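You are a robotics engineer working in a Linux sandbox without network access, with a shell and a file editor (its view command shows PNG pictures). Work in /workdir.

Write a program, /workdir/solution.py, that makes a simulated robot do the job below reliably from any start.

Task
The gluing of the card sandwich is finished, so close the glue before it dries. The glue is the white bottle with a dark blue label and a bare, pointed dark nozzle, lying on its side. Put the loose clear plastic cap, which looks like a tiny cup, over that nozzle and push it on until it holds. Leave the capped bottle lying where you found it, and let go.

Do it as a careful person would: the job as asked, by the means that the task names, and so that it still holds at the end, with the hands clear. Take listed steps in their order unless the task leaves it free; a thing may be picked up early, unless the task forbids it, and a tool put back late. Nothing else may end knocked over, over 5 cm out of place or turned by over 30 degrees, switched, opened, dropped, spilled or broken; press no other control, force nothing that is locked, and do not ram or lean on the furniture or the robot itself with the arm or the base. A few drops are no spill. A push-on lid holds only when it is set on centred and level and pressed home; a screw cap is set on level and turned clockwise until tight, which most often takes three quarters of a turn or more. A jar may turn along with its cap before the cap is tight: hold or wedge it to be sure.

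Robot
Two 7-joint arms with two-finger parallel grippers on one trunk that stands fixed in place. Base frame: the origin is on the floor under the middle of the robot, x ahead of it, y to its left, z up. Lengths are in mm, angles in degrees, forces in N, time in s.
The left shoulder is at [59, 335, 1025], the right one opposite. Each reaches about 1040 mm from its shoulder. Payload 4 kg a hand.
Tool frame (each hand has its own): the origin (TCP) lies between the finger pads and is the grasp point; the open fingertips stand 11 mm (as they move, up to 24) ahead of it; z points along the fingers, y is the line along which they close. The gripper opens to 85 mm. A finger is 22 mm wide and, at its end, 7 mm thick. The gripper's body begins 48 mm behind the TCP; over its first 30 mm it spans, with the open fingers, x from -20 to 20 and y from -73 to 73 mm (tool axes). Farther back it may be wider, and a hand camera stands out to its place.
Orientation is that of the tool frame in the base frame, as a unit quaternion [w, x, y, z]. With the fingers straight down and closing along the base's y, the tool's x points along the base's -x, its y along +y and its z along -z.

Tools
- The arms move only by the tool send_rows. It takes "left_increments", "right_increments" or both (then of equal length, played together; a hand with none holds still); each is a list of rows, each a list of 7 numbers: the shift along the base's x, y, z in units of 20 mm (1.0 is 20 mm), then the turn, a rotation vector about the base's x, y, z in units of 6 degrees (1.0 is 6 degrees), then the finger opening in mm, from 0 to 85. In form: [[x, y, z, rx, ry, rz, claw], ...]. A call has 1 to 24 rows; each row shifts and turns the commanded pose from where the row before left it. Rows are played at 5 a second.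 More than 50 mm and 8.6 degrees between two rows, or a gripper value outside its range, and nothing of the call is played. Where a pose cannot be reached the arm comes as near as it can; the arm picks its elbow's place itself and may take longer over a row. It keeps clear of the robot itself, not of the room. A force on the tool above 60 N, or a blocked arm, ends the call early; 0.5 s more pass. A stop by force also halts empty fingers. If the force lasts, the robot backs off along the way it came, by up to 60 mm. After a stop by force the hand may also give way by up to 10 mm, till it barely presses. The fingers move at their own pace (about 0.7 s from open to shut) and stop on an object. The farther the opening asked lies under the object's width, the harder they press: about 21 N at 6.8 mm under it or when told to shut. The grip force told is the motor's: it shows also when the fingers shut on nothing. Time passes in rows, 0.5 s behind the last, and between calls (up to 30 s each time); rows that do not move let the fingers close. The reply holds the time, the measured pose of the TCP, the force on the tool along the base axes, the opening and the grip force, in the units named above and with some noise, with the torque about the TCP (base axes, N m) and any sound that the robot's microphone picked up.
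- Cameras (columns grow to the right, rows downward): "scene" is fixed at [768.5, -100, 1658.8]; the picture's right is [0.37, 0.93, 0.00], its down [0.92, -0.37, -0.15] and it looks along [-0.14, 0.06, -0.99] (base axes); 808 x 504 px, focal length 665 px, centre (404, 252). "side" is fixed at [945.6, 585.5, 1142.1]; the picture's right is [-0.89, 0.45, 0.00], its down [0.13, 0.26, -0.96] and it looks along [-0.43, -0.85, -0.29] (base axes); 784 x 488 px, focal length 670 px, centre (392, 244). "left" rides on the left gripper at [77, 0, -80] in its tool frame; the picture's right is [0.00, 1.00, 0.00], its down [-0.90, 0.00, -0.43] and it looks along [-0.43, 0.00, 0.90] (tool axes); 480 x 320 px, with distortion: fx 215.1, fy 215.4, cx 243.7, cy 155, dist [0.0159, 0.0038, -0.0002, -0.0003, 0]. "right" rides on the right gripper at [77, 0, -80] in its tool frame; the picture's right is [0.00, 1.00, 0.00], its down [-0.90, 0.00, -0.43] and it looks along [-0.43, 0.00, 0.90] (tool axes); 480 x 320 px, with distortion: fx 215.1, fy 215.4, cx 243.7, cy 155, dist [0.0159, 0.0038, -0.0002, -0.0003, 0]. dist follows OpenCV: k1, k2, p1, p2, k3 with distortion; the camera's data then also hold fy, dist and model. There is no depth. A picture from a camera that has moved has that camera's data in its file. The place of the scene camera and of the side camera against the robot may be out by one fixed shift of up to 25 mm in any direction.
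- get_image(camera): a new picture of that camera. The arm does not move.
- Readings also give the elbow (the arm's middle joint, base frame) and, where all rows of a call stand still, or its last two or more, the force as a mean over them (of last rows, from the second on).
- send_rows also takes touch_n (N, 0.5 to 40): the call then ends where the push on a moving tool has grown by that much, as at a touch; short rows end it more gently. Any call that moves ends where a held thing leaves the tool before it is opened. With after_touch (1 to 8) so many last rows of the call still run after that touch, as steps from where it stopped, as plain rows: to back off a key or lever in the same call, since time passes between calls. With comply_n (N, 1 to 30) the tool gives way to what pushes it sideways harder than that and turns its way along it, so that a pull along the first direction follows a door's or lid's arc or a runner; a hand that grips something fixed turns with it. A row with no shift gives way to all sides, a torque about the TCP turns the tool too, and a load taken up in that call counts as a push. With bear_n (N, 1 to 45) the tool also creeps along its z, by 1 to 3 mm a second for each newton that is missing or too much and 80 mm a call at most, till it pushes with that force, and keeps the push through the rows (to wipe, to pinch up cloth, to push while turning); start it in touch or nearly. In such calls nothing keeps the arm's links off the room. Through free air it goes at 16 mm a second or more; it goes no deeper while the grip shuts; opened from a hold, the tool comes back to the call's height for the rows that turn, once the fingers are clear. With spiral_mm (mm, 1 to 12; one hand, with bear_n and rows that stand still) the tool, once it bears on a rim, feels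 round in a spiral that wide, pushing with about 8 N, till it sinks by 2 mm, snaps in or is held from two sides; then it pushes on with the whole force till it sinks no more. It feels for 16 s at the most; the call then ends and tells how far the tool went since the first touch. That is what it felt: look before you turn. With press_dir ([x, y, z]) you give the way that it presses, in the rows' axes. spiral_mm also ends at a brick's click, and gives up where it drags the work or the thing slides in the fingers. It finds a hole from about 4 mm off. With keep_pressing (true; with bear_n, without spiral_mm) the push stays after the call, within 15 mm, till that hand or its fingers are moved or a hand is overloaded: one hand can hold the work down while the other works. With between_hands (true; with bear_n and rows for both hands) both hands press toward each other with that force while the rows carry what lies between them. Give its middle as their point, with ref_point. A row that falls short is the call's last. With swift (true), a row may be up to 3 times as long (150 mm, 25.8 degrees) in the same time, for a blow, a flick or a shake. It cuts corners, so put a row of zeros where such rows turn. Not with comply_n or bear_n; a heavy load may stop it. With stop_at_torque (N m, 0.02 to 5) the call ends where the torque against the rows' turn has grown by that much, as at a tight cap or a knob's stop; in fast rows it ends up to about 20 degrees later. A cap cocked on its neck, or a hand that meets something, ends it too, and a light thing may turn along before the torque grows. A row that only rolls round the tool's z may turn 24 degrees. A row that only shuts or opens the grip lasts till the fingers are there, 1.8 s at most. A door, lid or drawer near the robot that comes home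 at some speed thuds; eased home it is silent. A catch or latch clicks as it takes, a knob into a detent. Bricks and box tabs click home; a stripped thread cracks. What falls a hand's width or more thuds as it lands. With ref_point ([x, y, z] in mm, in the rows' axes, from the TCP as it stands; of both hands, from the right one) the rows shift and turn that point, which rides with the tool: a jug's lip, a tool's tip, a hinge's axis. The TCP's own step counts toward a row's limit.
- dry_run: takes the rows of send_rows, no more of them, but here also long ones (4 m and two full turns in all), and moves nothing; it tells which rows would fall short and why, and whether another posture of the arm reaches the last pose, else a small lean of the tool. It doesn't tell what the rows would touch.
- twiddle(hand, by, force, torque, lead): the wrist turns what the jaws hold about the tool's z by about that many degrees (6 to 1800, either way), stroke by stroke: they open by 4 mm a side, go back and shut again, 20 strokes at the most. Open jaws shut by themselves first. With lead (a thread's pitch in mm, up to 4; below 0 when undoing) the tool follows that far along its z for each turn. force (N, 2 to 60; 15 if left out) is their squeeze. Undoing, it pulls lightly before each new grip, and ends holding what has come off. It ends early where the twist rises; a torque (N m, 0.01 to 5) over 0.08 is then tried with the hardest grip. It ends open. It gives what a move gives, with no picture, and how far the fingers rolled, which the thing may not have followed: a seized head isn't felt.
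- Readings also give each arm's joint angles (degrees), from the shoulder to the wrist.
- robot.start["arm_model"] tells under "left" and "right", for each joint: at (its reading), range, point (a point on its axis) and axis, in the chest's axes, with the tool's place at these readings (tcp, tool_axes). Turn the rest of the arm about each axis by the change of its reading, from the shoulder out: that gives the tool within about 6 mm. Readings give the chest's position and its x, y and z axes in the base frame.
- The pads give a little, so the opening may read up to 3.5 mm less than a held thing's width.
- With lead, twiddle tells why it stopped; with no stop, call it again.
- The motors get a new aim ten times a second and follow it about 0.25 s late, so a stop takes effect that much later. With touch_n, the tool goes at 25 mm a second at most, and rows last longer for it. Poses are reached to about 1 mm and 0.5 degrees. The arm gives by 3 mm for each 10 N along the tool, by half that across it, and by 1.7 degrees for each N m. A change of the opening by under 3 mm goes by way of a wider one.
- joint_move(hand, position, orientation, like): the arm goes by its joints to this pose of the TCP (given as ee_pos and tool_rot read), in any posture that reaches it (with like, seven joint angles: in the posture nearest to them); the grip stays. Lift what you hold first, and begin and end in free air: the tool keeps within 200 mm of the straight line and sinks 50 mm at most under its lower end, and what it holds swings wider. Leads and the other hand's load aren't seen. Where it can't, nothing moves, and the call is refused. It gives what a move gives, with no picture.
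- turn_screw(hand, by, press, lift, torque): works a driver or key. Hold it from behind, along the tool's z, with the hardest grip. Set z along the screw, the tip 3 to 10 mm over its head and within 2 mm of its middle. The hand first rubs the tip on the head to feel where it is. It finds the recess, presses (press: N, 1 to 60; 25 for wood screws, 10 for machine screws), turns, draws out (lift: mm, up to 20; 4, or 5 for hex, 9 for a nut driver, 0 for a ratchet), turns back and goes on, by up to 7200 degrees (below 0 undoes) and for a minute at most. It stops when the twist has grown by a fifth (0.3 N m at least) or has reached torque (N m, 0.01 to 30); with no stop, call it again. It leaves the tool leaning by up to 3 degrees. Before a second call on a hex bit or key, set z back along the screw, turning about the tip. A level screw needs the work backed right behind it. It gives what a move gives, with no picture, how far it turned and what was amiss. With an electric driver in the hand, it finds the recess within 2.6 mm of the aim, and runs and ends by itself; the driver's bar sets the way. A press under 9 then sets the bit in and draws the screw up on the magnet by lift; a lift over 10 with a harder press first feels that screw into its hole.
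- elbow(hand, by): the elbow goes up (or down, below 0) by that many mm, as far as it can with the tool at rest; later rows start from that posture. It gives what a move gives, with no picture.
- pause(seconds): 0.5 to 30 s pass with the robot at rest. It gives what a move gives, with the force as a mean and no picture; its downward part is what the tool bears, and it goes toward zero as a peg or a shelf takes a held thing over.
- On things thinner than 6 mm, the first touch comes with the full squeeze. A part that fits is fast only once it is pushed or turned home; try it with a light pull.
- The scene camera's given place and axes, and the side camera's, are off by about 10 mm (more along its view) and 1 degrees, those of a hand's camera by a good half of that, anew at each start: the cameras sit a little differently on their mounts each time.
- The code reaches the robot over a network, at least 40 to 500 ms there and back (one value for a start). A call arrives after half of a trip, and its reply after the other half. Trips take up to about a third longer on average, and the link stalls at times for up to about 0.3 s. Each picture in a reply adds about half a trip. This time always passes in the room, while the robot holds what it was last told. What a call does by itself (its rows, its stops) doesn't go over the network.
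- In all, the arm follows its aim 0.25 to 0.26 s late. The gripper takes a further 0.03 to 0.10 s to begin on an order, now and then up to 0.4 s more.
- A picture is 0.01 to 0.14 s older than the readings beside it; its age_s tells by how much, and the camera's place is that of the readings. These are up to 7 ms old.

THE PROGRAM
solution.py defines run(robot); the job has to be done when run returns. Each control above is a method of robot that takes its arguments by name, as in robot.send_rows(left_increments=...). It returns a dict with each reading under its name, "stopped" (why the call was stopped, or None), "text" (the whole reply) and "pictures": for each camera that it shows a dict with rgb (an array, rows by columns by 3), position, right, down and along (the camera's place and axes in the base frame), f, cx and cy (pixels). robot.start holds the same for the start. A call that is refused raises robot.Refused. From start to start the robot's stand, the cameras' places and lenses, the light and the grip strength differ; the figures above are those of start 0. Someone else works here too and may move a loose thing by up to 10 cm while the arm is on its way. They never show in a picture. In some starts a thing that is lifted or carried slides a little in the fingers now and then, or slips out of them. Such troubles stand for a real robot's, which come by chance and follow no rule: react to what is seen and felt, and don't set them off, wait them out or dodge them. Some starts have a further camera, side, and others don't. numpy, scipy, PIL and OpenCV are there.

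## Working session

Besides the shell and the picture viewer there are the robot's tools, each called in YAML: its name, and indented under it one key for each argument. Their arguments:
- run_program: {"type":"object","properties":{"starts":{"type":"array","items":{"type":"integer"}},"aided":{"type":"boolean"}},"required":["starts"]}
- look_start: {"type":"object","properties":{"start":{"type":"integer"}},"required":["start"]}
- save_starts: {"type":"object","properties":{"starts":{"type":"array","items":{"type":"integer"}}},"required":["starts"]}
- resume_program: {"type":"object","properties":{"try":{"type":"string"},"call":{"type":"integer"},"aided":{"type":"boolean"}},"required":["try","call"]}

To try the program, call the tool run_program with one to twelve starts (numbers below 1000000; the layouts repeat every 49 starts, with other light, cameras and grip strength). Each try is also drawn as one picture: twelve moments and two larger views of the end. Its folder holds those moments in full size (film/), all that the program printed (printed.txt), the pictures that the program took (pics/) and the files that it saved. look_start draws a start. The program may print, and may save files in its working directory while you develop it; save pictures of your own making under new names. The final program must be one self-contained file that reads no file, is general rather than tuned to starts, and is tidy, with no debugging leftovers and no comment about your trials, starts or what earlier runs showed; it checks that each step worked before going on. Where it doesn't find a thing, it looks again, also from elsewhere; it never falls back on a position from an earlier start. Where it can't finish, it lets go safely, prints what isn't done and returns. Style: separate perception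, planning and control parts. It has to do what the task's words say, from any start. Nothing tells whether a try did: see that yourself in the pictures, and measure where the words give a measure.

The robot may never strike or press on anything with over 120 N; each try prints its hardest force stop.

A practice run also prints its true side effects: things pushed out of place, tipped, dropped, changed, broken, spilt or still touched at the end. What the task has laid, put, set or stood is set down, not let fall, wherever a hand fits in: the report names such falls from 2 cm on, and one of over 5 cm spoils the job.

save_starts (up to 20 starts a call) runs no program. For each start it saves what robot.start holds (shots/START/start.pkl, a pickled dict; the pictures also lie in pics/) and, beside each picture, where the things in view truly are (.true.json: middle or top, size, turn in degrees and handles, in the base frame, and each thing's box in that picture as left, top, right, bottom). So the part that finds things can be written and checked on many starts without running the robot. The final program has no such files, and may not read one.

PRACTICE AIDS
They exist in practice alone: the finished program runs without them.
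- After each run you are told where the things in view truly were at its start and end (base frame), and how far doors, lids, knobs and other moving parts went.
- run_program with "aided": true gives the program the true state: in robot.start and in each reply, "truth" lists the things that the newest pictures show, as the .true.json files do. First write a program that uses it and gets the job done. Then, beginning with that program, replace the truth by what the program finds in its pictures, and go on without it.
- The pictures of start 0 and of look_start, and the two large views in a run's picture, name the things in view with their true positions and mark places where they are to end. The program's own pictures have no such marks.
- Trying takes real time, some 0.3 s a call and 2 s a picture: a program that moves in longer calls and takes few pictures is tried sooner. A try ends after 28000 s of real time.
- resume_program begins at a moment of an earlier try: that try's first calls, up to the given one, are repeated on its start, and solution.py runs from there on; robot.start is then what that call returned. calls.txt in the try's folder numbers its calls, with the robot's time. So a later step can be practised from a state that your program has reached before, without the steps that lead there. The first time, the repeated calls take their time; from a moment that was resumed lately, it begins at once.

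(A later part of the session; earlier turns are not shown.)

```bash
cd /workdir && cat src/c_plan.py src/d_ctrl.py
```

```text
# =============================================================================
# Planning: where a hand should be, and its way there
# =============================================================================

# A hold is a Body in the tool frame. Plans come as lists, the least costly first.
Grasp = namedtuple("Grasp", "cost pose hold opening")
Meeting = namedtuple("Meeting", "cost bottle_pose cap_pose")

HELD_WIDTH = 40.0
BALANCE = 17.0          # the bottle balances so far behind its centre
STAND_OFF = 45.0        # between the cap's mouth and the collar where the hands meet ...
ENTRY_GAP = 7.0         # ... and where the cap is centred on the collar
OVER_TABLE = 9.0        # the room left under a hand and its load ...
OVER_THINGS = 42.0      # ... and where something lies there
ROLLS = np.arange(0.0, 360, 5)
NO_BALLS = np.zeros((0, 4))


def cheapest(plans, count):
    return sorted((plan for plan in plans if np.isfinite(plan[0])), key=lambda p: p[0])[:count]


def hand_balls(opening):
    """Balls (x, y, z, radius) that fill a hand and its camera, in the tool frame."""
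    gap, tip = opening / 2, fingertip_reach(opening)
    paired = np.array([[11, gap + 7, tip, 0], [-11, gap + 7, tip, 0], [0, gap + 4, tip - 11, 9],
                       [0, gap + 15, tip - 45, 18], [0, gap + 22, -70, 22], [51, 25, -154, 30]])
    single = [[0, 0, -90, 40], [0, 0, -125, 42], [0, 0, -170, 46], [0, 0, -230, 48],
              [0, 0, -310, 60], [81, 0, -100, 19], [-42, 0, -102, 29]]
    return np.vstack([paired, paired * [1, -1, 1, 1], single])


def body_balls(shape, body):
    places = np.linspace(-1, 1, 6)[:, None] * (shape.half_length - 16)
    return np.c_[body.centre + places * body.axis, np.full(6, shape.radius + 1)]


def placed(poses, balls):
    """The centres of tool-frame balls at a pose, or at each of an array of poses."""
    return poses.pos[..., None, :] + balls[:, :3] @ np.swapaxes(poses.rot, -1, -2)


def lowest(poses, balls):
    return np.min(placed(poses, balls)[..., 2] - balls[:, 3], axis=-1)


def room(poses, balls, others):
    """The least gap between tool-frame balls and others that stand in the base frame."""
    gaps = norm(placed(poses, balls)[..., None, :] - others[:, :3]) - others[:, 3]
    return np.min(gaps - balls[:, 3:], axis=(-1, -2), initial=99.0)


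def shortfall(value, wanted, least):
    """A cost that grows from 0 at the wanted value to 1 at the least, and is endless below."""
    return np.where(value < least, np.inf, (np.maximum(wanted - value, 0) / (wanted - least)) ** 2)


class Arm:
    """A rough model of an arm, good enough to rank poses by how well they suit it."""

    def __init__(self, start, side):
        model = start["arm_model"][side]
        shoulder, elbow, wrist = np.array(model["point"])[[1, 3, 5]]
        self.shoulder = start["chest position"] + shoulder @ np.array(start["chest axes"])
        self.upper, self.fore = norm(elbow - shoulder), norm(wrist - elbow)
        self.hand = norm(model["tcp"] - wrist)
        self.aside = np.array([0.0, np.sign(self.shoulder[1]), 0.0])

    def outward(self, place):
        return unit(level(place - self.shoulder))

    def strain(self, poses):
        fingers = poses.rot[..., 2]
        to_wrist = poses.pos - self.hand * fingers - self.shoulder
        stretch, ahead = norm(to_wrist), unit(to_wrist)
        straight = np.clip((stretch ** 2 + self.fore ** 2 - self.upper ** 2)
                           / (2 * stretch * self.fore), 0.5, 1)[..., None]
        forearm = straight * ahead - np.sqrt(1 - straight ** 2) * unit(across(UP, ahead))
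        back = unit(across(UP, forearm))
        neutral = 2 * across(back, unit(forearm + fingers)) - back
        return (4 * shortfall(self.upper + self.fore - stretch, 65, 1)
                + (angle(forearm, fingers) / 75) ** 4
                + (angle(neutral, poses.rot[..., 0]) / 135) ** 4)

    def placings(self, hold, body, table, opening=HELD_WIDTH, obstacles=NO_BALLS):
        """The costs and poses, one for each roll about its axis, that hold a thing at a place."""
        sideways = np.cross(UP, body.axis) if abs(body.axis[2]) < 0.9 else self.aside
        rots = (turn(ROLLS[:, None] * body.axis) @ frame(body.axis, sideways)
                @ frame(hold.axis, TOOL_Y).T)
        poses = Pose(body.centre - rots @ hold.centre, rots)
        balls = np.vstack([hand_balls(width) for width in {opening, HELD_WIDTH}])
        return (self.strain(poses) + 3 * shortfall(lowest(poses, balls) - table, 7, 0.5)
                + 3 * shortfall(room(poses, balls, obstacles), 12, 0)), poses

    def placing(self, *where, **how):
        costs, poses = self.placings(*where, **how)
        best = np.argmin(costs)
        return costs[best], Pose(poses.pos[best], poses.rot[best])


def bottle_holds():
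    """(cost, hold) pairs: at the balance point, and best with the camera over the base."""
    for lean, depth, flip in itertools.product(np.arange(-45, 40, 7.5), (8, 11, 14, 17), (0, 1)):
        axis = turn((90 + lean) * (2 * flip - 1) * TOOL_Y) @ TOOL_Z
        crowding = (max(lean + 15 * flip - 10, 0) / 10) ** 2    # the wrist leans over the nozzle
        yield (((lean - 7) / 35) ** 2 + crowding + (depth - 8) / 3 + 2 * flip,
               Body(depth * TOOL_Z + BALANCE * axis, axis))


def cap_holds():
    """(cost, hold) pairs in which the camera looks through the cap from behind."""
    for lean, depth in itertools.product(range(30, 56, 5), (8, 12)):
        axis = turn(-lean * TOOL_Y) @ TOOL_Z
        yield ((lean - 40) / 10) ** 2 + (depth - 8) / 8, Body(depth * TOOL_Z + 2 * axis, axis)


def turnover_holds():
    """(cost, hold) pairs for a cap that lies awkwardly, and is only to be set down better."""
    for lean in range(0, 360, 15):
        yield 0.0, Body(13 * TOOL_Z, turn(lean * TOOL_Y) @ TOOL_Z)


def plan_grasps(arm, holds, body, goals, obstacles):
    """Ways to take a thing so that it can be set down at one of the (cost, body) goals."""
    table, grasps = body.centre[2] - REST_HEIGHT, []
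    for hold_cost, hold in holds:
        takes = [(arm.placing(hold, body, table, opening, obstacles), opening)
                 for opening in (64, 56, 48)]
        takes = [(cost + ((64 - wide) / 14) ** 2, pose, wide) for (cost, pose), wide in takes]
        for cost, pose, opening in cheapest(takes, 1):
            end_cost = min(extra + arm.placing(hold, goal, table)[0] / 2 for extra, goal in goals)
            grasps.append(Grasp(hold_cost + cost + end_cost, pose, hold, opening))
    return cheapest(grasps, 10)


def plan_rakes(arm, body):
    """(start, end) poses between which the shut fingers roll a lying thing nearer."""
    outward = arm.outward(body.centre)
    away = unit(across(outward, unit(level(body.axis))))
    for lean, skew in itertools.product((50, 58, 66), (0, 1)):
        pose = looking_pose(body.centre, unit(away + skew * outward), lean)
        start = shifted(pose, pose.rot @ [36, 0, 7])
        yield start, shifted(start, -45 * away - 30 * pose.rot[:, 2])


def bottle_rests(arm, home):
    """(cost, body) pairs of the bottle laid back; the last few only serve for a new grip."""
    ways = [*itertools.product((0, 15, 30), (0, -12, 12)), *itertools.product([70], span(120, 60))]
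    return [((nearer / 8) ** 2 + abs(twist) / 3,
             Body(home.centre - nearer * arm.outward(home.centre), turn(twist * UP) @ home.axis))
            for nearer, twist in ways]


def cap_rests(arm, home):
    """(cost, body) pairs of the cap at rest: best mouth down, else with the mouth outward."""
    handy = arm.outward(home.centre) - 1.5 * UP
    return [(angle(axis, handy) / 5, Body(home.centre, axis)) for axis in [-UP, *CAP_LYING]]


def balanced(hold):
    """Whether the pads are still near the bottle's balance point."""
    return abs((hold.centre - 14 * TOOL_Z) @ hold.axis - BALANCE) < 18


def fit_for_joining(hold):
    """Whether the camera still looks through the cap, and the mouth is clear of the pads."""
    mouth = hold.centre + CAP.half_length * hold.axis
    pad_corner = np.array([-11.0, 0.0, fingertip_reach(HELD_WIDTH)])
    return (norm(across(LENS_PLACE - mouth, hold.axis)) < 42
            and -4 < (mouth - pad_corner) @ hold.axis < 22)


def facing(body, gap):
    """The cap in line with a bottle, or the reverse, with that gap between mouth and collar."""
    return Body(body.centre + (SHOULDER + gap + CAP.half_length) * body.axis, -body.axis)


def gap_between(bottle, cap):
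    return (cap.centre - facing(bottle, 0).centre) @ bottle.axis


def plan_entry(bottle, aim):
    """The cap's way onto the collar and past its seat, aimed so far above and beside it."""
    aimed = bottle._replace(centre=bottle.centre + frame(-bottle.axis, UP)[:, 1:] @ aim)
    return [facing(aimed, gap) for gap in (ENTRY_GAP - 2, -SEAT_DEPTH - 4)]


def plan_meetings(bottle_arm, bottle_hold, cap_arm, cap_hold, ends, table):
    """Ways for both hands to meet, low over the stretch of table between two free places."""
    hand, meetings, crowding = hand_balls(HELD_WIDTH), [], None
    offsets = np.add.outer(np.arange(len(ROLLS)), np.arange(len(ROLLS))) % len(ROLLS)
    toward = unit(cap_arm.shoulder - bottle_arm.shoulder)
    for heading, share, nearer in itertools.product(span(60, 10), (0.25, 0.45), (0, 40, 80)):
        place = level(ends[0] + share * (ends[1] - ends[0])) + [-nearer, 0, table + 42]
        bottle = Body(place, unit(turn(heading * UP) @ toward + 0.14 * UP))
        holding, held = bottle_arm.placings(bottle_hold, bottle, table + OVER_TABLE)
        pressing, pressed = cap_arm.placings(cap_hold, facing(bottle, -SEAT_DEPTH),
                                             table + OVER_TABLE, opening=56)
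        waiting, waited = cap_arm.placings(cap_hold, facing(bottle, STAND_OFF), table)
        if crowding is None:        # it depends only on the roll of one hand against the other
            other = np.c_[placed(held, hand)[0], hand[:, 3]]
            crowding = 3 * shortfall(room(pressed, hand_balls(56), other), 25, 5)[offsets]
        holding += (angle(held.rot[..., 2], -UP) / 18) ** 2     # slanted pads send a slip rolling
        costs = holding[:, None] + np.maximum(pressing, waiting) + crowding
        i, j = np.unravel_index(np.argmin(costs), costs.shape)
        meetings.append(Meeting(costs[i, j] + (nearer / 35) ** 2 + (heading / 40) ** 2,
                                Pose(held.pos[i], held.rot[i]), Pose(waited.pos[j], waited.rot[j])))
    return cheapest(meetings, 12)


def plan_inspections(arm, hold, waiting, table):
    """Poses behind the cap's waiting place from which bare table shows through it."""
    centre = level(waiting.centre - 80 * waiting.axis) + (table + 52) * UP
    axes = [unit(turn(swerve * UP) @ level(waiting.axis) - dip * UP)
            for swerve, dip in ((0, 0.6), (30, 0.5), (-25, 0.5), (60, 0.6))]
    placings = [arm.placing(hold, Body(centre, axis), table + OVER_TABLE) for axis in axes]
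    return [pose for cost, pose in placings if np.isfinite(cost)]


def looking_pose(place, heading, lean):
    """The fingers leaning from the vertical toward a heading, with the camera on top."""
    fingers = unit(np.tan(np.radians(lean)) * heading - UP)
    return Pose(place, frame(fingers, heading)[:, [1, 2, 0]])


def plan_lookouts(arm):
    """Poses high over the table from which a hand camera overlooks the work."""
    return [looking_pose([ahead, 0, arm.shoulder[2] - under] + out * arm.aside, bearing(0.0), lean)
            for ahead, out, under, lean in ((640, 160, 40, 55), (760, 140, 70, 42),
                                            (740, 330, 70, 42), (860, 180, 50, 50))]


def resting_pose(arm):
    return looking_pose([500, 0, arm.shoulder[2] - 30] + 250 * arm.aside, bearing(0.0), 8)


def plan_close_look(arm, place, stance):
    """Poses from which to see a place; a stance is (back, aside, over, lean)."""
    outward = arm.outward(place)
    spot = place + frame(-outward, np.cross(outward, UP)) @ stance[:3]
    return [looking_pose(spot, outward, stance[3] + more) for more in (0, 6, 12)]


def hover(pose, rise=48.0):
    """A pose drawn back along its fingers till it is that much higher."""
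    back = -pose.rot[:, 2] if pose.rot[2, 2] < -0.4 else UP
    return shifted(pose, back * rise / back[2])


def carried(pose, body, goal):
    """The pose that takes a held thing from one place to another with the least turn."""
    rot = turn(swing(body.axis, goal.axis))
    return Pose(goal.centre + rot @ (pose.pos - body.centre), rot @ pose.rot)


def wrist_turns(start, end, keep_level):
    """Ways from one attitude to another, as (outer turn, inner turn), the shorter first.

    At a share s of the way the attitude is turn(s * outer) @ start @ turn(s * inner).
    """
    def either_way(degrees):
        return [degrees] + [degrees - 360 * np.sign(degrees)] * int(abs(degrees) > 20)

    if keep_level:
        tilt = swing(UP @ end, UP @ start)
        return [(yaw * UP, tilt) for yaw in either_way(turn_between(start @ turn(tilt), end) @ UP)]
    tilt = swing(start[:, 2], end[:, 2])
    rolls = either_way(turn_between(turn(tilt) @ start, end) @ end[:, 2])
    return [(tilt, roll * TOOL_Z) for roll in rolls]


def plan_routes(arm, start, end, balls, table, things, keep_level):
    """Routes of poses that clear the table and the things on it, straight or bowed inward."""
    styles = [(True, bow) for bow in (0, 40, 80) if keep_level] + [(False, 0), (False, 60)]
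    for levelled, bow in styles:
        for outer, inner in wrist_turns(start.rot, end.rot, levelled):
            count = np.ceil(max((norm(outer) + norm(inner)) / 21, norm(end.pos - start.pos) / 60))
            route = []
            for share in np.linspace(0, 1, int(np.clip(count, 1, 19)) + 1):
                inward = -bow * np.sin(np.pi * share) * arm.outward(end.pos)
                pose = Pose(start.pos + share * (end.pos - start.pos) + inward,
                            turn(share * outer) @ start.rot @ turn(share * inner))
                crowded = any(norm(level(pose.pos - thing)) < 200 for thing in things)
                floor = table + (OVER_THINGS if crowded else OVER_TABLE)
                route.append(shifted(pose, max(floor - lowest(pose, balls), 0) * UP))
            yield route + [end]


# =============================================================================
# Control: one hand's moves, grip and camera
# =============================================================================

WIDE_OPEN, FIRM_GRIP = 85.0, 32.0                           # openings asked of the fingers
TRAVEL, CARRY, APPROACH, CREEP = 35.0, 15.0, 4.0, 1.6       # mm a row
TURN_A_ROW = 7.2
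GENTLE = (4.8, 6.6)     # a grip that carries the open bottle and squeezes no glue out
BRACING = 16.5          # one that holds it against the push on the cap


class Link:
    """The robot and its newest readings."""

    def __init__(self, robot):
        self.robot, self.readings = robot, robot.start
        self.heard_snap = False

    def call(self, tool, **arguments):
        try:
            reply = getattr(self.robot, tool)(**arguments)
        except self.robot.Refused as refusal:
            raise Trouble(f"{tool} was refused: {refusal}") from refusal
        if "left_ee_pos" in reply:
            self.readings = reply
        self.heard_snap |= "snap" in str(reply.get("heard"))
        return reply

    def picture(self, camera):
        return self.call("get_image", camera=camera)["pictures"][camera]


class Hand:
    def __init__(self, link, side):
        self.link, self.side = link, side
        self.arm = Arm(link.robot.start, side)
        self.opening = WIDE_OPEN
        self.mount, self.finger_views = np.zeros(6), []

    def reading(self, name):
        return np.array(self.link.readings[f"{self.side}_{name}"], float)

    @property
    def pose(self):
        quaternion = np.roll(self.reading("tool_rot"), -1)
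        return Pose(self.reading("ee_pos"), Rotation.from_quat(quaternion).as_matrix())

    @property
    def loaded(self):
        """Whether the fingers press on something as wide as the bottle or the cap."""
        return self.reading("grip_force") > 1.5 and 34 < self.reading("grip_width") < 45

    def look(self):
        """A view from the hand's camera; the first few also show how it is mounted."""
        picture = self.link.picture(self.side)
        if self.opening == WIDE_OPEN and len(self.finger_views) < 4:
            self.finger_views.append(View(picture))
            self.mount = find_mount(self.finger_views)
        return View(picture, self.mount, min(self.reading("grip_width"), WIDE_OPEN))

    def _rows(self, route, stride=np.inf, turn_a_row=np.inf):
        rows = []
        for start, end in zip([self.pose] + route, route):
            shift, twist = end.pos - start.pos, turn_between(start.rot, end.rot)
            if norm(shift) + norm(twist) > 0.01:
                count = int(max(norm(shift) / stride, norm(twist) / turn_a_row)) + 1
                rows += [np.r_[shift / 20 / count, twist / 6 / count, self.opening]] * count
        return rows + [np.r_[np.zeros(6), self.opening]]

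    def _send(self, tool, rows, **options):
        return self.link.call(tool, **{f"{self.side}_increments": np.array(rows).tolist()},
                              **options)

    def can_follow(self, route):
        return "fall short" not in self._send("dry_run", self._rows(route))["text"]

    def follow(self, route, stride, **options):
        """Play a route of poses. Returns why it ended early, or None."""
        rows = self._rows(route, stride, TURN_A_ROW)
        for first in range(0, len(rows), 24):
            reply = self._send("send_rows", rows[first:first + 24], **options)
            if reply["stopped"]:
                return reply["stopped"]
            if "out of reach" in reply["text"]:
                raise Trouble(f"the {self.side} hand fell short")
        return None

    def move(self, route, stride, **options):
        """Play a route along which nothing should be met."""
        stop = self.follow(route, stride, **options)
        if stop:
            raise Trouble(f"the {self.side} hand was stopped: {stop}")

    def shift(self, by, stride=APPROACH):
        self.move([shifted(self.pose, by)], stride)

    def feel(self, way, force, stride=CREEP):
        """Go along a way till the push has grown by that force; tells whether it did."""
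        stride = max(stride, norm(way) / 22.5)      # in one call, as the force counts from there
        return self.follow([shifted(self.pose, way)], stride, touch_n=force) is not None

    @property
    def wound(self):
        """Whether both rolling joints of the wrist are far toward their ends."""
        return np.abs(self.reading("joint angles")[[4, 6]]).sum() > 240

    def unwind(self, pose):
        """Go by the joints to a pose in free air, with the wrist bent the other way."""
        like = self.reading("joint angles") * [1, 1, 1, 1, 0, 0, 0]
        self.link.call("joint_move", hand=self.side, position=pose.pos.tolist(), like=like.tolist(),
                       orientation=np.roll(Rotation.from_matrix(pose.rot).as_quat(), 1).tolist())

    def set_opening(self, opening):
        if opening != self.opening:
            self.opening = float(opening)
            self._send("send_rows", self._rows([]) * 3)

    def tighten(self, force):
        """Grip with at least that force, by steps too long for the fingers to open first."""
        while self.reading("grip_force") < force and self.opening > FIRM_GRIP:
            self.set_opening(self.opening - 3.3)

    def grip_gently(self, width):
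        """Close on a thing of that width till the grip force is a gentle one."""
        opening = width - 1.7
        for _ in range(7):
            self.set_opening(opening)
            force = self.reading("grip_force")
            self.link.call("pause", seconds=0.5)
            force = (force + self.reading("grip_force")) / 2
            if GENTLE[0] <= force <= GENTLE[1]:
                return
            opening += np.clip((force - np.mean(GENTLE)) / 6, -0.5, 0.8)
```

```bash
cd /workdir && cat src/b_perc.py; cat dev/mk.sh dev/sum.py dev/ed.py dev/wrap.py
```

```text
# =============================================================================
# Perception: outlines of known shapes are matched to the edges in a picture
# =============================================================================

# An edge of a round thing runs from (place along the axis, radius) `start` to `end`:
#   side: both flanks    band: the near arc of a circle on the wall
#   ring: a full circle  end, inner: the arcs of an end face on and within the silhouette
# `shade` is 1 where the inside (of a band: the side ahead) is darker, -1 where it is
# lighter, and 0 where it may be either.
Edge = namedtuple("Edge", "kind start end points shade")
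Shape = namedtuple("Shape", "name radius half_length edges contrast")
Outline = namedtuple("Outline", "pixel normal weight shade")
Sighting = namedtuple("Sighting", "body score")

BOTTLE = Shape("bottle", 19.5, 69.5, (
    Edge("side", (-65.0, 18.8), (27.0, 18.8), 9, 0),
    Edge("side", (32.0, 17.9), (49.0, 17.5), 5, 1),
    Edge("side", (56.0, 3.5), (68.0, 1.7), 4, 1),
    Edge("end", (50.4, 16.9), None, 16, 1),
    Edge("end", (-68.5, 18.6), None, 8, 0),
    Edge("band", (30.2, 18.5), None, 8, 1),
    Edge("band", (22.7, 19.3), None, 6, -1),
    Edge("band", (-59.2, 19.3), None, 6, 1)), 0.02)
HELD_BOTTLE = BOTTLE._replace(edges=tuple(      # from close by, the base tells most
    edge._replace(points=points)
    for edge, points in zip(BOTTLE.edges, (12, 3, 0, 10, 20, 5, 5, 14)) if points))
CAP = Shape("cap", 20.5, 19.5, (
    Edge("side", (-15.5, 18.9), (18.0, 20.6), 9, 1),
    Edge("side", (-11.0, 16.0), (15.0, 17.4), 5, -1),
    Edge("end", (19.5, 20.1), None, 12, 1),
    Edge("inner", (19.5, 19.6), None, 10, -1),
    Edge("end", (-18.0, 18.5), None, 12, 1),
    Edge("inner", (-18.0, 17.8), None, 10, 0),
    Edge("ring", (-17.5, 5.4), None, 10, 0)), 0.005)
# What the hand camera sees when it looks through the cap that it holds.
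CAP_TOP = CAP._replace(edges=(Edge("ring", (-18.5, 18.3), None, 24, 1),
                              Edge("ring", (-18.0, 5.6), None, 24, 0)))
CAP_INSIDE = CAP._replace(edges=CAP_TOP.edges + (Edge("ring", (19.5, 19.4), None, 40, -1),))
COLLAR = BOTTLE._replace(edges=(Edge("ring", (50.0, 17.5), None, 32, 1),))
CAP_LYING = unit(bearing(np.arange(0.0, 360, 15)) + 0.05 * UP)     # its axis, as it tapers
REST_HEIGHT = 19.5      # of the centre of either thing over the table
SHOULDER = 53.0         # from the bottle's centre to the front of its collar
SEAT_DEPTH = 19.5       # how far the mouth of a cap pressed home has passed that front

LENS_PLACE = np.array([77.0, 0.0, -80.0])
LENS_AXES = np.array([[0, -0.9028, -0.43], [1, 0, 0], [0, -0.43, 0.9028]])
# The silhouette of a wide open finger pad, as its hand's camera sees it (tool frame).
PAD_EDGES = np.array([[[11.0, 49.0, 1.0], [11.0, 49.0, 7.0]],
                      [[10.0, 48.0, 9.5], [10.0, 43.0, 9.5]],
                      [[7.0, 42.3, 11.0], [-6.0, 42.3, 11.0]],
                      [[-10.2, 42.3, 5.0], [-10.2, 42.3, -22.0]]])


def unshaded(shape):
    """The shape as it shows against a background that may be lighter or darker."""
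    return shape._replace(edges=tuple(edge._replace(shade=0) for edge in shape.edges))


class View:
    """A picture with its camera; `mount` corrects the camera's place and axes."""

    def __init__(self, picture, mount=np.zeros(6), opening=None):
        self.focal = np.array([picture["f"], picture.get("fy", picture["f"])])
        self.middle = np.array([picture["cx"], picture["cy"]], float)
        self.told = Pose(np.array(picture["position"], float),
                         frame(unit(picture["right"]), unit(picture["down"])))
        self.eye = self.told.pos + self.told.rot @ mount[:3]
        self.axes = self.told.rot @ turn(mount[3:])
        grey = np.asarray(picture["rgb"], np.float32) @ np.float32([0.35, 0.5, 0.15])
        if picture.get("dist") is not None:
            matrix = np.vstack([np.c_[np.diag(self.focal), self.middle], [0, 0, 1]])
            maps = cv2.initUndistortRectifyMap(matrix, np.array(picture["dist"], float), None,
                                               matrix, grey.shape[::-1], cv2.CV_32FC1)
            grey = cv2.remap(grey, *maps, cv2.INTER_CUBIC, borderMode=cv2.BORDER_REPLICATE)
        self.light = np.log(np.maximum(grey, 0) + 0.3 * np.percentile(grey, 80))
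        self.set_detail(self.blurred(0.7) - self.blurred(4.0))
        self.clear = np.pad(np.ones(np.subtract(grey.shape, 10), np.float32), 5)
        if opening is not None:
            self._hide_fingers(opening)

    def set_detail(self, detail):
        self.detail = np.float32(detail)
        self.gradient = np.dstack([cv2.Scharr(self.detail, -1, 1, 0),
                                   cv2.Scharr(self.detail, -1, 0, 1)]) / 32

    @property
    def tool(self):
        """The pose of the hand that carries this camera."""
        rot = self.told.rot @ LENS_AXES.T
        return Pose(self.told.pos - rot @ LENS_PLACE, rot)

    def blurred(self, sigma):
        return cv2.GaussianBlur(self.light, (0, 0), sigma)

    def project(self, points):
        local = (points - self.eye) @ self.axes
        return local[..., :2] / np.maximum(local[..., 2:], 1e-3) * self.focal + self.middle

    def on_plane(self, pixels, height):
        """Where the pixels' rays meet a level plane; far off for those that do not."""
        rays = (pixels - self.middle) / self.focal @ self.axes.T[:2] + self.axes[:, 2]
        return self.eye + rays * (height - self.eye[2]) / np.minimum(rays[..., 2:], -0.05)

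    def _hide_fingers(self, opening):
        gap, tip, tool = opening / 2, fingertip_reach(opening), self.tool
        parts = [((-11, 11), (gap - 0.5, gap + 8), (tip - 38, tip + 1)),
                 ((-8, 8), (gap + 5, gap + 14), (tip - 38, tip - 6)),
                 ((-19, 19), (gap + 2, gap + 32), (tip - 70, tip - 37)),
                 ((-20, 20), (0, 22), (-60, -47))]
        for side, part in itertools.product((-1, 1), parts):
            corners = np.array(list(itertools.product(*part))) * [1, side, 1]
            pixels = self.project(tool.pos + corners @ tool.rot.T)
            cv2.fillConvexPoly(self.clear, cv2.convexHull(np.int32(np.round(pixels))), 0)


def portions(array):
    """An array in pieces that are small enough for OpenCV and for memory."""
    return [array[first:first + 2000] for first in range(0, len(array), 2000)]


def sample(image, pixels):
    """The image's values at an array of pixels; zero outside it."""
    flat = np.float32(np.clip(pixels, -9, 9999)).reshape(len(pixels), -1, 2)
    values = [cv2.remap(image, rows, None, cv2.INTER_LINEAR) for rows in portions(flat)]
    return np.concatenate(values).reshape(pixels.shape[:-1] + image.shape[2:])


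def table_from(other, view, table):
    """The detail of the table top in another view, laid over this one; masked where hidden."""
    pixels = np.dstack(np.meshgrid(*map(np.arange, view.clear.shape[::-1])))
    source = np.float32(other.project(view.on_plane(pixels, table)))
    for _ in range(2):
        gain = 500 * view.clear * sample(other.clear, source)
        flow = cv2.calcOpticalFlowFarneback(gain * view.detail, gain * sample(other.detail, source),
                                            None, 0.5, 1, 51, 3, 5, 1.1, 0)
        source = sample(source, pixels + flow)
    return np.ma.array(cv2.remap(other.detail, source, None, cv2.INTER_CUBIC),
                       mask=sample(other.clear, source) < 1)


def unpatterned(view, others, table):
    """A view without the flat patterns that other views show too, and that hide clear plastic."""
    pattern = np.ma.median(np.ma.stack([table_from(other, view, table) for other in others]), 0)
    plain = copy.copy(view)
    plain.set_detail(view.detail - pattern.filled(0))
    plain.clear = view.clear * ~np.ma.getmaskarray(pattern)
    return plain


def draw(view, points, tangents, inward, weight, shade):
    """Project edge points given in the camera's axes; the normals point inward."""
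    flat = points[..., :2] / np.maximum(points[..., 2:], 1e-3)
    along = unit(tangents[..., :2] - flat * tangents[..., 2:])
    normal = along[..., ::-1] * [-1, 1]
    side = np.sum(normal * (inward[..., :2] - flat * inward[..., 2:]), axis=-1, keepdims=True)
    return Outline(flat * view.focal + view.middle, np.where(side < 0, -normal, normal),
                   weight, shade)


def edge_samples(edge, count, eye_along, eye_off):
    """Points of an edge as (place along the axis, radius, angle from the eye, shown)."""
    (place, radius), steps = edge.start, (np.arange(count) + 0.5) / count
    if edge.kind == "side":
        slope = (edge.end[1] - radius) / (edge.end[0] - place)
        flank = (radius + slope * (eye_along - place)) / eye_off
        run = np.tile(steps, 2) * (edge.end[0] - place)
        angles = np.arccos(np.clip(flank, -1, 1)) * np.repeat([1, -1], count)
        return place + run, radius + slope * run, angles, np.abs(flank) < 0.5
    flank = np.arccos(np.minimum(radius / eye_off, 1))
    near_arc = 0.85 * flank * (2 * steps - 1)
    if edge.kind == "band":
        return place, radius, near_arc, eye_off > radius + 0.3 * np.abs(eye_along - place)
    far_arc = np.pi + (np.pi - 1.15 * flank) * (2 * steps - 1)
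    faced, opened = eye_along / place > 1, np.abs(eye_along - place) * radius > 2.5 * eye_off
    if edge.kind == "end":
        return place, radius, np.where(faced, far_arc, near_arc), True
    if edge.kind == "inner":
        return place, radius, np.where(faced, near_arc, far_arc), opened
    return place, radius, 2 * np.pi * steps, opened


def outline(view, shape, bodies, density=1):
    """The outlines of a shape for a Body whose fields are arrays of poses."""
    centre = (np.atleast_2d(bodies.centre) - view.eye) @ view.axes
    axis = np.atleast_2d(bodies.axis) @ view.axes
    to_eye = across(-centre, axis)
    eye_along = -np.sum(centre * axis, axis=-1, keepdims=True)
    eye_off = np.maximum(norm(to_eye), 1e-6)[:, None]
    centre, axis, first = centre[:, None], axis[:, None], unit(to_eye)[:, None]
    second = np.cross(axis, first)
    parts = []
    for edge in shape.edges:
        samples = edge_samples(edge, edge.points * density, eye_along, eye_off)
        place, radius, angles, shown, _ = (
            a[..., None] for a in np.broadcast_arrays(*samples, eye_off))
        radial = np.cos(angles) * first + np.sin(angles) * second
        around = np.cos(angles) * second - np.sin(angles) * first
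        parts.append(draw(view, centre + place * axis + radius * radial,
                          axis if edge.kind == "side" else around,
                          axis if edge.kind == "band" else -radial,
                          shown[..., 0], np.full(shown.shape[:2], edge.shade)))
    lines = Outline(*(np.concatenate(field, axis=1) for field in zip(*parts)))
    return lines._replace(weight=lines.weight * sample(view.clear, lines.pixel))


def agreement(view, lines, contrast):
    """For each outline, how well the picture's edges follow it: about 0 (not) to 1."""
    gradient = sample(view.gradient, lines.pixel)
    darkening = -np.sum(gradient * lines.normal, axis=-1)
    energy = np.sum(gradient ** 2, axis=-1)
    votes = (2 * darkening ** 2 - energy) / (energy + contrast ** 2)
    votes = np.where(darkening * lines.shade < 0, np.minimum(votes, 0), votes)
    shown = np.maximum(lines.weight.sum(axis=1), 0.6 * lines.weight.shape[1])
    return np.sum(np.maximum(votes, -0.5) * lines.weight, axis=1) / shown


def edge_offsets(view, lines, contrast, reach):
    """How far along its normal each point of one outline is from an edge, and how surely."""
    pixel, normal, weight, shade = (field[0] for field in lines)
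    steps = np.arange(-reach, reach + 0.01, 0.5)
    grid = (pixel[:, None, None] + steps[:, None, None] * normal[:, None, None]
            + np.array([[-1], [0], [1]]) * (normal[:, ::-1] * [-1, 1])[:, None, None])
    gradient = sample(view.gradient, grid).mean(axis=2)
    darkening = -np.sum(gradient * normal[:, None], axis=-1)
    strength = np.where(shade[:, None] == 0, np.abs(darkening),
                        np.maximum(darkening * shade[:, None], 0))
    rows = np.arange(len(pixel))
    best = 1 + np.argmax((strength * np.exp(-0.5 * (steps / reach) ** 2))[:, 1:-1], axis=1)
    near = np.abs(np.arange(len(steps)) - best[:, None]) <= 3
    crest = near * np.maximum(strength - 0.6 * strength[rows, best][:, None], 0) + 1e-12
    sure = strength[rows, best] ** 2 / (np.sum(gradient[rows, best] ** 2, -1) + contrast ** 2)
    return crest @ steps / crest.sum(axis=1), weight * sure ** 2


def fit_outline(views, lines_for, start, spread, contrast):
    """Robust least squares of outline parameters that are expected within `spread` of 0."""
    values, spread = np.array(start, float), np.asarray(spread, float)
    nudges = np.vstack([np.zeros(len(values)), 0.01 * np.eye(len(values))])
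    for reach, tolerance in ((4, 2.0), (3, 1.2), (2.5, 0.8), (2, 0.6), (2, 0.5), (2, 0.5)):
        matrix, pull = np.diag(spread ** -2.0), -values / spread ** 2
        for view in views:
            lines = lines_for(view, values + nudges)
            offsets, weight = edge_offsets(view, lines, contrast, reach)
            slopes = np.sum((lines.pixel[1:] - lines.pixel[0]) * lines.normal[0], -1) / 0.01
            weight = weight / (1 + (offsets / tolerance) ** 2)
            matrix += slopes * weight @ slopes.T
            pull += slopes @ (weight * offsets)
        values += np.linalg.solve(matrix, pull)
    return values


def grid_of(*ranges):
    return np.stack(np.meshgrid(*ranges, indexing="ij"), axis=-1).reshape(-1, len(ranges))


def span(limit, step):
    return step * np.arange(-(limit // step), limit // step + 1)


def finger_outline(view, mounts):
    """The outlines of the open finger pads for an array of camera mounts."""
    starts, ends = np.concatenate([PAD_EDGES, PAD_EDGES * [1, -1, 1]]).transpose(1, 0, 2)
    tangents = np.repeat(ends - starts, 6, axis=0)
    points = np.linspace(starts, ends, 6, axis=1).reshape(-1, 3)
    inward = np.sign(points[:, 1:2]) * [0, 45, 0] + [0, 0, -8] - points
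    axes = LENS_AXES @ turn(mounts[:, 3:])
    eyes = LENS_PLACE + mounts[:, None, :3] @ LENS_AXES.T
    ones = np.ones((len(mounts), len(points)))
    return draw(view, (points - eyes) @ axes, tangents @ axes, inward @ axes, ones, ones)


def find_mount(views):
    """How a hand camera sits on its mount, from pictures of its wide open fingers."""
    shifts = grid_of(span(16, 1), span(16, 1), span(16, 2), [0], [0], [0])
    scores = sum(agreement(view, finger_outline(view, shifts), 0.1) for view in views)
    return fit_outline(views, finger_outline, shifts[np.argmax(scores)],
                       [6, 6, 6, 0.3, 0.3, 0.3], 0.05)


def find_table(first, second):
    """The height at which two views of the table top agree best, and how well they do."""
    between = (first.eye + second.eye) / 2
    plane = grid_of(np.arange(0, 600, 4), span(400, 4), [0]).reshape(150, -1, 3) + level(between)
    details = [view.blurred(1.5) - view.blurred(6.0) for view in (first, second)]

    def match(height):
        pixels = [view.project(plane + height * UP) for view in (first, second)]
        both = sample(first.clear, pixels[0]) * sample(second.clear, pixels[1])
        a, b = (sample(detail, at) * both for detail, at in zip(details, pixels))
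        return np.sum(a * b) / (np.sqrt(np.sum(a * a) * np.sum(b * b)) + 1.0)

    rough = max(between[2] - np.arange(150, 650, 6), key=match)
    height = max(rough + span(6, 1), key=match)
    return height, match(height)


def scores_of(views, shape, bodies, density=1):
    """For each of many poses, its mean agreement with some views."""
    return np.concatenate([
        np.mean([agreement(view, outline(view, shape, Body(*some), density), shape.contrast)
                 for view in views], axis=0) for some in zip(*map(portions, bodies))])


def fit_body(views, shape, guess, axes, spread, starts, pivot=0.0):
    """Fit a pose near a guess, and score it.

    The six parameters shift the point `pivot` of the axis (mm) and bend the axis
    (degrees) along the columns of `axes`. The fit begins at the best row of `starts`.
    """
    def bodies(values):
        axis = unit(guess.axis + np.radians(values[..., 3:]) @ axes.T)
        return Body(guess.centre + values[..., :3] @ axes.T + pivot * (guess.axis - axis), axis)

    def lines_for(view, values):
        return outline(view, shape, bodies(values), density=3)

    start = starts[np.argmax(scores_of(views, shape, bodies(starts)))]
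    values = fit_outline(views, lines_for, start, spread, shape.contrast)
    return Sighting(bodies(values), scores_of(views, shape, bodies(values[None]), density=3)[0])


def resting_guesses(view, shape, table):
    """Poses on the table that the picture gives some reason to try."""
    if shape is BOTTLE:         # a dark patch may be the top of the collar
        darkness = view.blurred(12.0) - view.blurred(2.0)
        likely = (darkness > 0.08) & (view.blurred(2.0) < np.percentile(view.light, 70) - 0.35)
        axes, ahead, above = bearing(np.arange(0.0, 360, 6)), 40.0, 14.0
    else:                       # faint detail may be the middle of the cap
        likely = cv2.GaussianBlur(norm(view.gradient), (0, 0), 4.0) > 0.4 * shape.contrast
        likely &= cv2.GaussianBlur(np.abs(view.detail), (0, 0), 2.0) < 0.1
        axes, ahead, above = np.vstack([-UP, UP, CAP_LYING]), 0.0, 0.0
    pixels = np.argwhere(likely & (view.clear > 0))[:, ::-1]
    places = view.on_plane(pixels, table + REST_HEIGHT + above) - above * UP
    places[:, :2] = 4 * np.round(places[:, :2] / 4)
    places = np.unique(np.round(places, 1), axis=0)
    return Body((places[:, None] - ahead * axes).reshape(-1, 3), np.tile(axes, (len(places), 1)))


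def clutter(views, shape, centres):
    """What to take off the scores at places with edges all round, which may match by chance."""
    busy, shown = 0, 1e-6
    for view in views:
        sight = unit(centres - view.eye)[:, None]
        ring = unit(across(bearing(np.arange(0.0, 360, 9)) @ view.axes.T, sight))
        pixels = view.project(centres[:, None] + (shape.half_length + 13) * ring)
        energy, clear = np.sum(sample(view.gradient, pixels) ** 2, -1), sample(view.clear, pixels)
        busy += np.sum(clear * energy / (energy + (2 * shape.contrast) ** 2), axis=1)
        shown += np.sum(clear, axis=1)
    return 0.4 * busy / shown


def fit_resting(views, shape, guess):
    """Fit the pose of a thing that lies or stands on the table."""
    lying = abs(guess.axis[2]) < 0.5
    axes = frame(unit(level(guess.axis)), np.cross(UP, guess.axis)) if lying else np.eye(3)
    starts = grid_of(span(3, 1), span(3, 1), span(3, 3), [0], span(6 * lying, 2), [0])
    spread = [9, 9, 1, 0.01, 9 if lying else 0.01, 0.01]
    body, score = fit_body(views, shape, guess, axes, spread, starts)
    return Sighting(body, score - clutter(views, shape, body.centre[None])[0])


def find_resting(views, shape, table, around, radius):
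    """Sightings of a thing on the table near a place, in all of some views; the best first."""
    guesses = resting_guesses(views[0], shape, table)
    near = norm(level(guesses.centre - around)) < radius
    if not near.any():
        return []
    centres, axes = guesses.centre[near], guesses.axis[near]
    places, which = np.unique(centres, axis=0, return_inverse=True)
    scores = scores_of(views, shape, Body(centres, axes))
    if shape is not BOTTLE:
        scores -= clutter(views, shape, places)[which.ravel()]
    found = []
    for _ in range(14):
        best = np.argmax(scores)
        found.append(fit_resting(views, shape, Body(centres[best], axes[best])))
        scores[(norm(centres - centres[best]) < 10) & (axes @ axes[best] > 0.6)] = -1
    return sorted(found, key=lambda sighting: -sighting.score)


def has_rival(sightings):
    """Whether a sighting nearly as good as the first has the thing another way round."""
    return any(angle(other.body.axis, sightings[0].body.axis) > 40
               and other.score > sightings[0].score - 0.08 for other in sightings)


def best_places(sightings):
    ranked = sorted(sightings, key=lambda sighting: -sighting.score)
    return [sighting.body.centre for sighting in ranked[:6]]


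def find_changes(view, earlier, table, around, radius):
    """Sightings of small things that lie where an earlier view from the same pose had none."""
    def size(detail):
        return np.sqrt(cv2.GaussianBlur(cv2.GaussianBlur(detail, (0, 0), 1.0) ** 2, (0, 0), 3.0))

    new = unpatterned(view, [earlier], table)
    change = (np.minimum(size(new.detail * new.clear), size(view.detail))
              / (0.1 * size(view.detail - new.detail) + 0.01))
    ring = cv2.circle(np.zeros((53, 53), np.float32), (26, 26), 24, 1, 4)
    lone = (change - 2.5 * cv2.filter2D(change, -1, ring / ring.sum())) * cv2.erode(
        new.clear, np.ones((21, 21)))
    peaks = np.argwhere((lone == cv2.dilate(lone, np.ones((31, 31)))) & (lone > 1.2))
    places = view.on_plane(peaks[:, ::-1], table + REST_HEIGHT)
    return [Sighting(Body(place, UP), score) for place, score in zip(places, lone[tuple(peaks.T)])
            if norm(level(place - around)) < radius]


def find_held_cap(view, guess):
    """The cap between this camera's fingers, where it may have slid or swivelled."""
    axes = frame(guess.axis, view.tool.rot[:, 1])
    shifts = grid_of(span(28, 4), span(4, 0.8), span(20, 0.8), [0], [0], [0])
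    top, _ = fit_body([view], CAP_TOP, guess, axes, [20, 5, 20, 0.01, 0.01, 0.01], shifts)
    bends = grid_of([0], [0], [0], [0], span(7, 1), span(25, 1))
    return fit_body([view], CAP_INSIDE, top, axes, [5, 2, 2, 0.01, 3, 15], bends, -CAP.half_length)


def track_held_cap(view, cap):
    """A measured cap, seen against clutter; if its top has moved, it has slid along its axis."""
    axes, shape = frame(cap.axis, view.tool.rot[:, 1]), unshaded(CAP_TOP)
    same = fit_body([view], shape, cap, axes, [0.5, 0.3, 0.3, 0.01, 0.01, 0.01], np.zeros((1, 6)))
    shifts = grid_of(span(12, 3), span(1, 1), span(6, 0.6), [0], [0], [0])
    top, score = fit_body([view], shape, cap, axes, [9, 2, 9, 0.01, 0.01, 0.01], shifts)
    along, _, sunk = (top.centre - cap.centre) @ axes
    if score < same.score + 0.06 or (abs(along) < 3.8 and abs(sunk) < 1):
        return Sighting(cap, same.score)
    return Sighting(Body(cap.centre + along * cap.axis, unit(axes @ [CAP.half_length, 0, -sunk])),
                    score)


def find_held_bottle(view, guess):
    """The bottle between this camera's fingers, where it may have slid, sunk or swivelled."""
    axes = frame(guess.axis, view.tool.rot[:, 1])
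    pads = (view.tool.pos - guess.centre) @ guess.axis
    fits = [fit_body([view], HELD_BOTTLE, guess, axes, [20, 0.3, 3, 0.01, 0.3, 2],
                     grid_of(span(30, 1.5), span(1, 1), [sunk], [0], [0], span(20, 2)), pads)
            for sunk in span(12, 3)]
    return max(fits, key=lambda sighting: sighting.score)


def find_collar(view, guess):
    """The bottle seen from the front; its axis is taken as known."""
    starts = grid_of(span(16, 4), span(14, 1), span(14, 1), [0], [0], [0])
    spread = [3, 9, 9, 0.01, 0.01, 0.01]
    return fit_body([view], COLLAR, guess, frame(guess.axis, UP), spread, starts)
cd /workdir
if [ "$1" = final ]; then cat src/*.py > solution.py; else cat src/*.py dev/wrap.py $@ > solution.py; fi
python -m py_compile solution.py && rm -rf __pycache__ && wc -l solution.py
import sys,re,glob
for f in sorted(glob.glob(f'/workdir/runs/{sys.argv[1]}_*/log.txt'),key=lambda s:int(s.split('start')[1].split('/')[0])):
    L=open(f).read().split('\n'); out=[]
    for l in L:
        if l.startswith('!!') and 'not between' not in l and 'stopped: dropped' not in l and 'left the tool' not in l:
            out.append(re.sub(r'the \w+ hand was stopped: stopped in row \d+ |the ','',l[3:])[:75])
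        m=re.match(r'\d+ t\d+ \w+>(slide_on|press_home|rake) .*\] ([\d.]+) ?(\w*)',l)
        if m and (m[1]!='rake' or m[2]=='3') and (m[1]!='slide_on' or m[2]!='3'): out.append({'s':'s','p':'p'+m[2],'r':'RAKE'}[m[1][0]]+('' if m[3] else '~'))
    t=[l.split()[1] for l in L if re.match(r'\d+ t\d',l)][-1]
    last=open(f.replace('log.txt','printed.txt')).read().strip().split('\n')[-1][:40]
    print(f.split('/')[-2][4:],t,' '.join(o if len(o)<6 else f'[{o}]' for o in out),'|',last[:4] if last.startswith('Done') else last)
import glob
def rep(old,new,count=1):
    for f in sorted(glob.glob('/workdir/src/*.py')):
        s=open(f).read()
        if old in s:
            assert s.count(old)==count,(old,s.count(old))
            open(f,'w').write(s.replace(old,new)); return
    raise SystemExit('NOT FOUND: '+old)
def between(a,b,new):
    for f in sorted(glob.glob('/workdir/src/*.py')):
        s=open(f).read()
        if a in s:
            i=s.index(a); j=s.index(b,i+1) if b else len(s)
            open(f,'w').write(s[:i]+new+s[j:]); return
    raise SystemExit('NOT FOUND: '+a)


# ---- development logging ----
import pickle as _pk, time as _time, sys as _sys
np.set_printoptions(precision=1, suppress=True, linewidth=200)
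_LOG = open('log.txt', 'w'); _REC = []; _TRUTH = {}; _N = [0]; _PICS = {}
def _log(*a): print(*a, file=_LOG, flush=True)
def _f(v): return '(' + ' '.join(f'{x:.1f}' for x in v) + ')'
def _b(b): return _f(b.centre) + f' h{np.degrees(np.arctan2(b.axis[1], b.axis[0])):.0f} p{np.degrees(np.arcsin(np.clip(b.axis[2], -1, 1))):.0f}'
def _t(n):
    t = _TRUTH.get(n)
    return f"{_f(t['centre'])} y{t.get('yaw')} t{t.get('tilt')} #{t['n']}" if t else ''
def _where():
    f = _sys._getframe(); names = []
    while f:
        if isinstance(f.f_locals.get('self'), Job) and f.f_code.co_name not in ('do', 'go', 'travel', 'route', '<genexpr>'): names.append(f.f_code.co_name)
        f = f.f_back
    return '>'.join(names[::-1][-2:])
_call = Link.call
def _logged(self, tool, **kw):
    _N[0] += 1
    r = _call(self, tool, **kw)
    for t in r.get('truth') or []:
        if tool == 'get_image' and t['name'] in ('glue bottle', 'clear glue cap'): _TRUTH[t['name'].split()[-1]] = dict(t, n=_N[0])
    if tool == 'send_rows':
        h = 'left' if 'left_increments' in kw else 'right'; o = 'right' if h == 'left' else 'left'
        _log(f"{_N[0]} t{r['time']:.0f} {_where()} {h[0].upper()} n{len(kw[h + '_increments'])} {_f(r[h + '_ee_pos'])} F{_f(r[h + '_contact_force'])} ask{kw[h + '_increments'][-1][6]:.1f} w{r[h + '_grip_width']} g{r[h + '_grip_force']} og{r[o + '_grip_force']} j{[int(x) for x in r[h + '_joint angles'][3:]]}", kw.get('touch_n', ''), r['stopped'] or '', r.get('heard', ''), 'SHORT' if 'out of reach' in r['text'] else '')
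    elif tool == 'dry_run':
        if 'short' in r['text']: _log(_N[0], _where(), 'dry', r['text'][:150])
    elif tool == 'get_image':
        p = r['pictures'][kw['camera']]; p['n'] = _N[0]; _PICS[_N[0]] = p
    return r
Link.call = _logged
_vinit = View.__init__
def _vi(self, picture, mount=np.zeros(6), opening=None):
    _vinit(self, picture, mount, opening); self.src = (picture.get('n'), mount, opening)
View.__init__ = _vi
def _hook(name, show):
    fn = globals()[name]
    def g(*a, **k):
        t = _time.process_time(); r = fn(*a, **k); t = _time.process_time() - t
        vs = a[0] if isinstance(a[0], list) else [a[0]]
        if vs and isinstance(vs[0], View) and name not in ('find_table', 'find_mount'):
            _REC.append(dict(fn=name, src=vs[0].src, srcs=[v.src for v in vs], where=_where(), args=[x.name if isinstance(x, Shape) else x.src if isinstance(x, View) else tuple(x) if isinstance(x, tuple) else x for x in a[1:]], truth=dict(_TRUTH)))
        _log(f'  {_N[0]} {name} {t:.1f}s', show(r, *a))
        return r
    globals()[name] = g
_hook('find_mount', lambda r, *a: _f(r))
_hook('find_table', lambda r, *a: f'{r[0]:.1f} {r[1]:.2f}')
_hook('find_resting', lambda r, v, s, *a: s.name + ' ' + (f'{_b(r[0][0])} {r[0][1]:.2f} next ' + ' '.join(f'{x[1]:.2f}' for x in [y for y in r if not agree(y[0], r[0][0], 8, 20)][:2]) if r else 'none') + ' T' + _t(s.name))
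_hook('find_held_cap', lambda r, v, g: f'{_b(r[0])} {r[1]:.2f} slid{_f((r[0].centre - g.centre) @ frame(g.axis, v.tool.rot[:, 1]))} {angle(r[0].axis, g.axis):.1f} T' + _t('cap'))
_hook('find_held_bottle', lambda r, v, g: f'{_b(r[0])} {r[1]:.2f} slid{_f((r[0].centre - g.centre) @ frame(g.axis, v.tool.rot[:, 1]))} {angle(r[0].axis, g.axis):.1f} T' + _t('bottle'))
_hook('find_collar', lambda r, v, g: f'{_b(r[0])} {r[1]:.2f} moved{_f((r[0].centre - g.centre) @ frame(g.axis, UP))} T' + _t('bottle') + ' C' + _t('cap'))
_hook('find_changes', lambda r, *a: ' '.join(f'{_f(b.centre[:2])}{s:.1f}' for b, s in sorted(r, key=lambda x: -x[1])[:4]) + ' T' + _t('cap'))
_hook('track_held_cap', lambda r, v, g: f'{r[1]:.2f} slid{_f((r[0].centre - g.centre) @ frame(g.axis, v.tool.rot[:, 1]))} {angle(r[0].axis, g.axis):.1f}')
_hook('plan_grasps', lambda r, *a: ' | '.join(f'{g.cost:.1f} o{g.opening} z{_f(g.pose.rot[:, 2])} ' + _b(g.hold) for g in r[:1]))
_hook('plan_meetings', lambda r, ba, bh, *a: ' | '.join(f'{m.cost:.1f} {_b(to_base(m.bottle_pose, bh))} zb{_f(m.bottle_pose.rot[:, 2])} zc{_f(m.cap_pose.rot[:, 2])}' for m in r[:1]))
_tinit = Trouble.__init__
Trouble.__init__ = lambda self, m: (_tinit(self, m), _log('!!', _where(), m))[0]
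_run = run
def run(robot):
    try: _run(robot)
    finally: _pk.dump(dict(rec=_REC, pics=_PICS), open('rec.pkl', 'wb'))
    try: robot.send_rows(left_increments=[[0, 0, 0, 0, -1.3, 0, 85]] * 20); robot.get_image(camera='left')
    except Exception: pass
```

```bash
cd /workdir && python dev/sum.py 033; grep -n "press_home\|slide_on\|join" runs/029_start1146/log.txt | tail -30 | cut -c1-260; echo; grep -h "press_home" runs/033_start18/log.txt runs/033_start4/log.txt | cut -c1-260 | head -30
```

```text
start3 t357 s p13 p18~ p3~ [join>press_home cap does not hold] s s s s [join>slide_on (left hand): force on tool changed by as much as was asked (h] s p13~ p18 p24 p8~ [join>press_home cap does not hold] [bring_together>hold_out_bottle bottle sat badly between fingers] s p13~ p18 p24 p8 | Done
start4 t175 s p13~ p18 p3 | Done
start18 t170 s p13~ p18 p3 | Done
start1146 t2572 RAKE RAKE s s s p13 p18~ p24 p8~ [join>press_home cap does not hold] s [slide_on>sight_collar collar was not seen through cap] RAKE~ RAKE~ RAKE~ RAKE~ RAKE~ RAKE~ RAKE~ RAKE~ [take>reach_over cap did not come to lie still within reach] RAKE~ RAKE~ RAKE~ RAKE~ RAKE~ RAKE~ RAKE~ s p13~ p18~ p24 p8~ [join>press_home cap does not hold] [slide_on>sight_collar collar was not seen through cap] s s p13 p18 p24 p8~ [join>press_home cap does not hold] [slide_on>sight_collar cap has slid between fingers] s s s [slide_on>sight_collar cap has slid between fingers] s s p13~ p18 p24 p8~ [join>press_home cap does not hold] [slide_on>sight_collar cap has slid between fingers] [bring_together>inspect_cap cap sat badly between fingers] s p13 p18~ p24~ p8~ [join>press_home cap does not hold] | Not done: the cap is not on the glue bot

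57 t118 join>press_home L n12 (794.1 -98.2 807.7) F(-0.1 9.2 2.0) ask32.0 w39.6 g39.6 og7.7 j[61, 48, 11, -105] 13   
58 t121 join>press_home L n15 (796.5 -134.8 803.6) F(0.5 0.3 -0.1) ask32.0 w39.6 g39.6 og6.6 j[56, 46, 12, -106] 18 stopped in row 13 (left hand): the force on the tool changed by as much as was asked; the commanded pose now lies on the row's line, as far alon
59 t122 join>press_home L n17 (796.2 -132.6 803.5) F(-0.2 -0.3 0.6) ask32.0 w39.6 g39.9 og6.9 j[56, 46, 12, -105] 3 stopped in row 4 (left hand): the force on the tool changed by as much as was asked; the commanded pose now lies on the row's line, as far along
75 t129 join>press_home L n12 (739.6 -48.2 810.7) F(-2.1 7.5 0.2) ask32.0 w39.6 g32.2 og7.1 j[85, 43, -19, -133] 13   
76 t132 join>press_home L n15 (746.0 -81.3 805.8) F(-0.3 -0.1 0.5) ask32.0 w39.6 g31.6 og7.6 j[81, 40, -17, -134] 18 stopped in row 12 (left hand): the force on the tool changed by as much as was asked; the commanded pose now lies on the row's line, as far alo
77 t133 join>press_home L n17 (745.5 -78.5 806.5) F(-1.7 -1.0 -0.1) ask32.0 w39.6 g32.6 og7.4 j[81, 40, -17, -134] 3 stopped in row 4 (left hand): the force on the tool changed by as much as was asked; the commanded pose now lies on the row's line, as far alongrep: runs/029_start1146/log.txt: No such file or directory
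```

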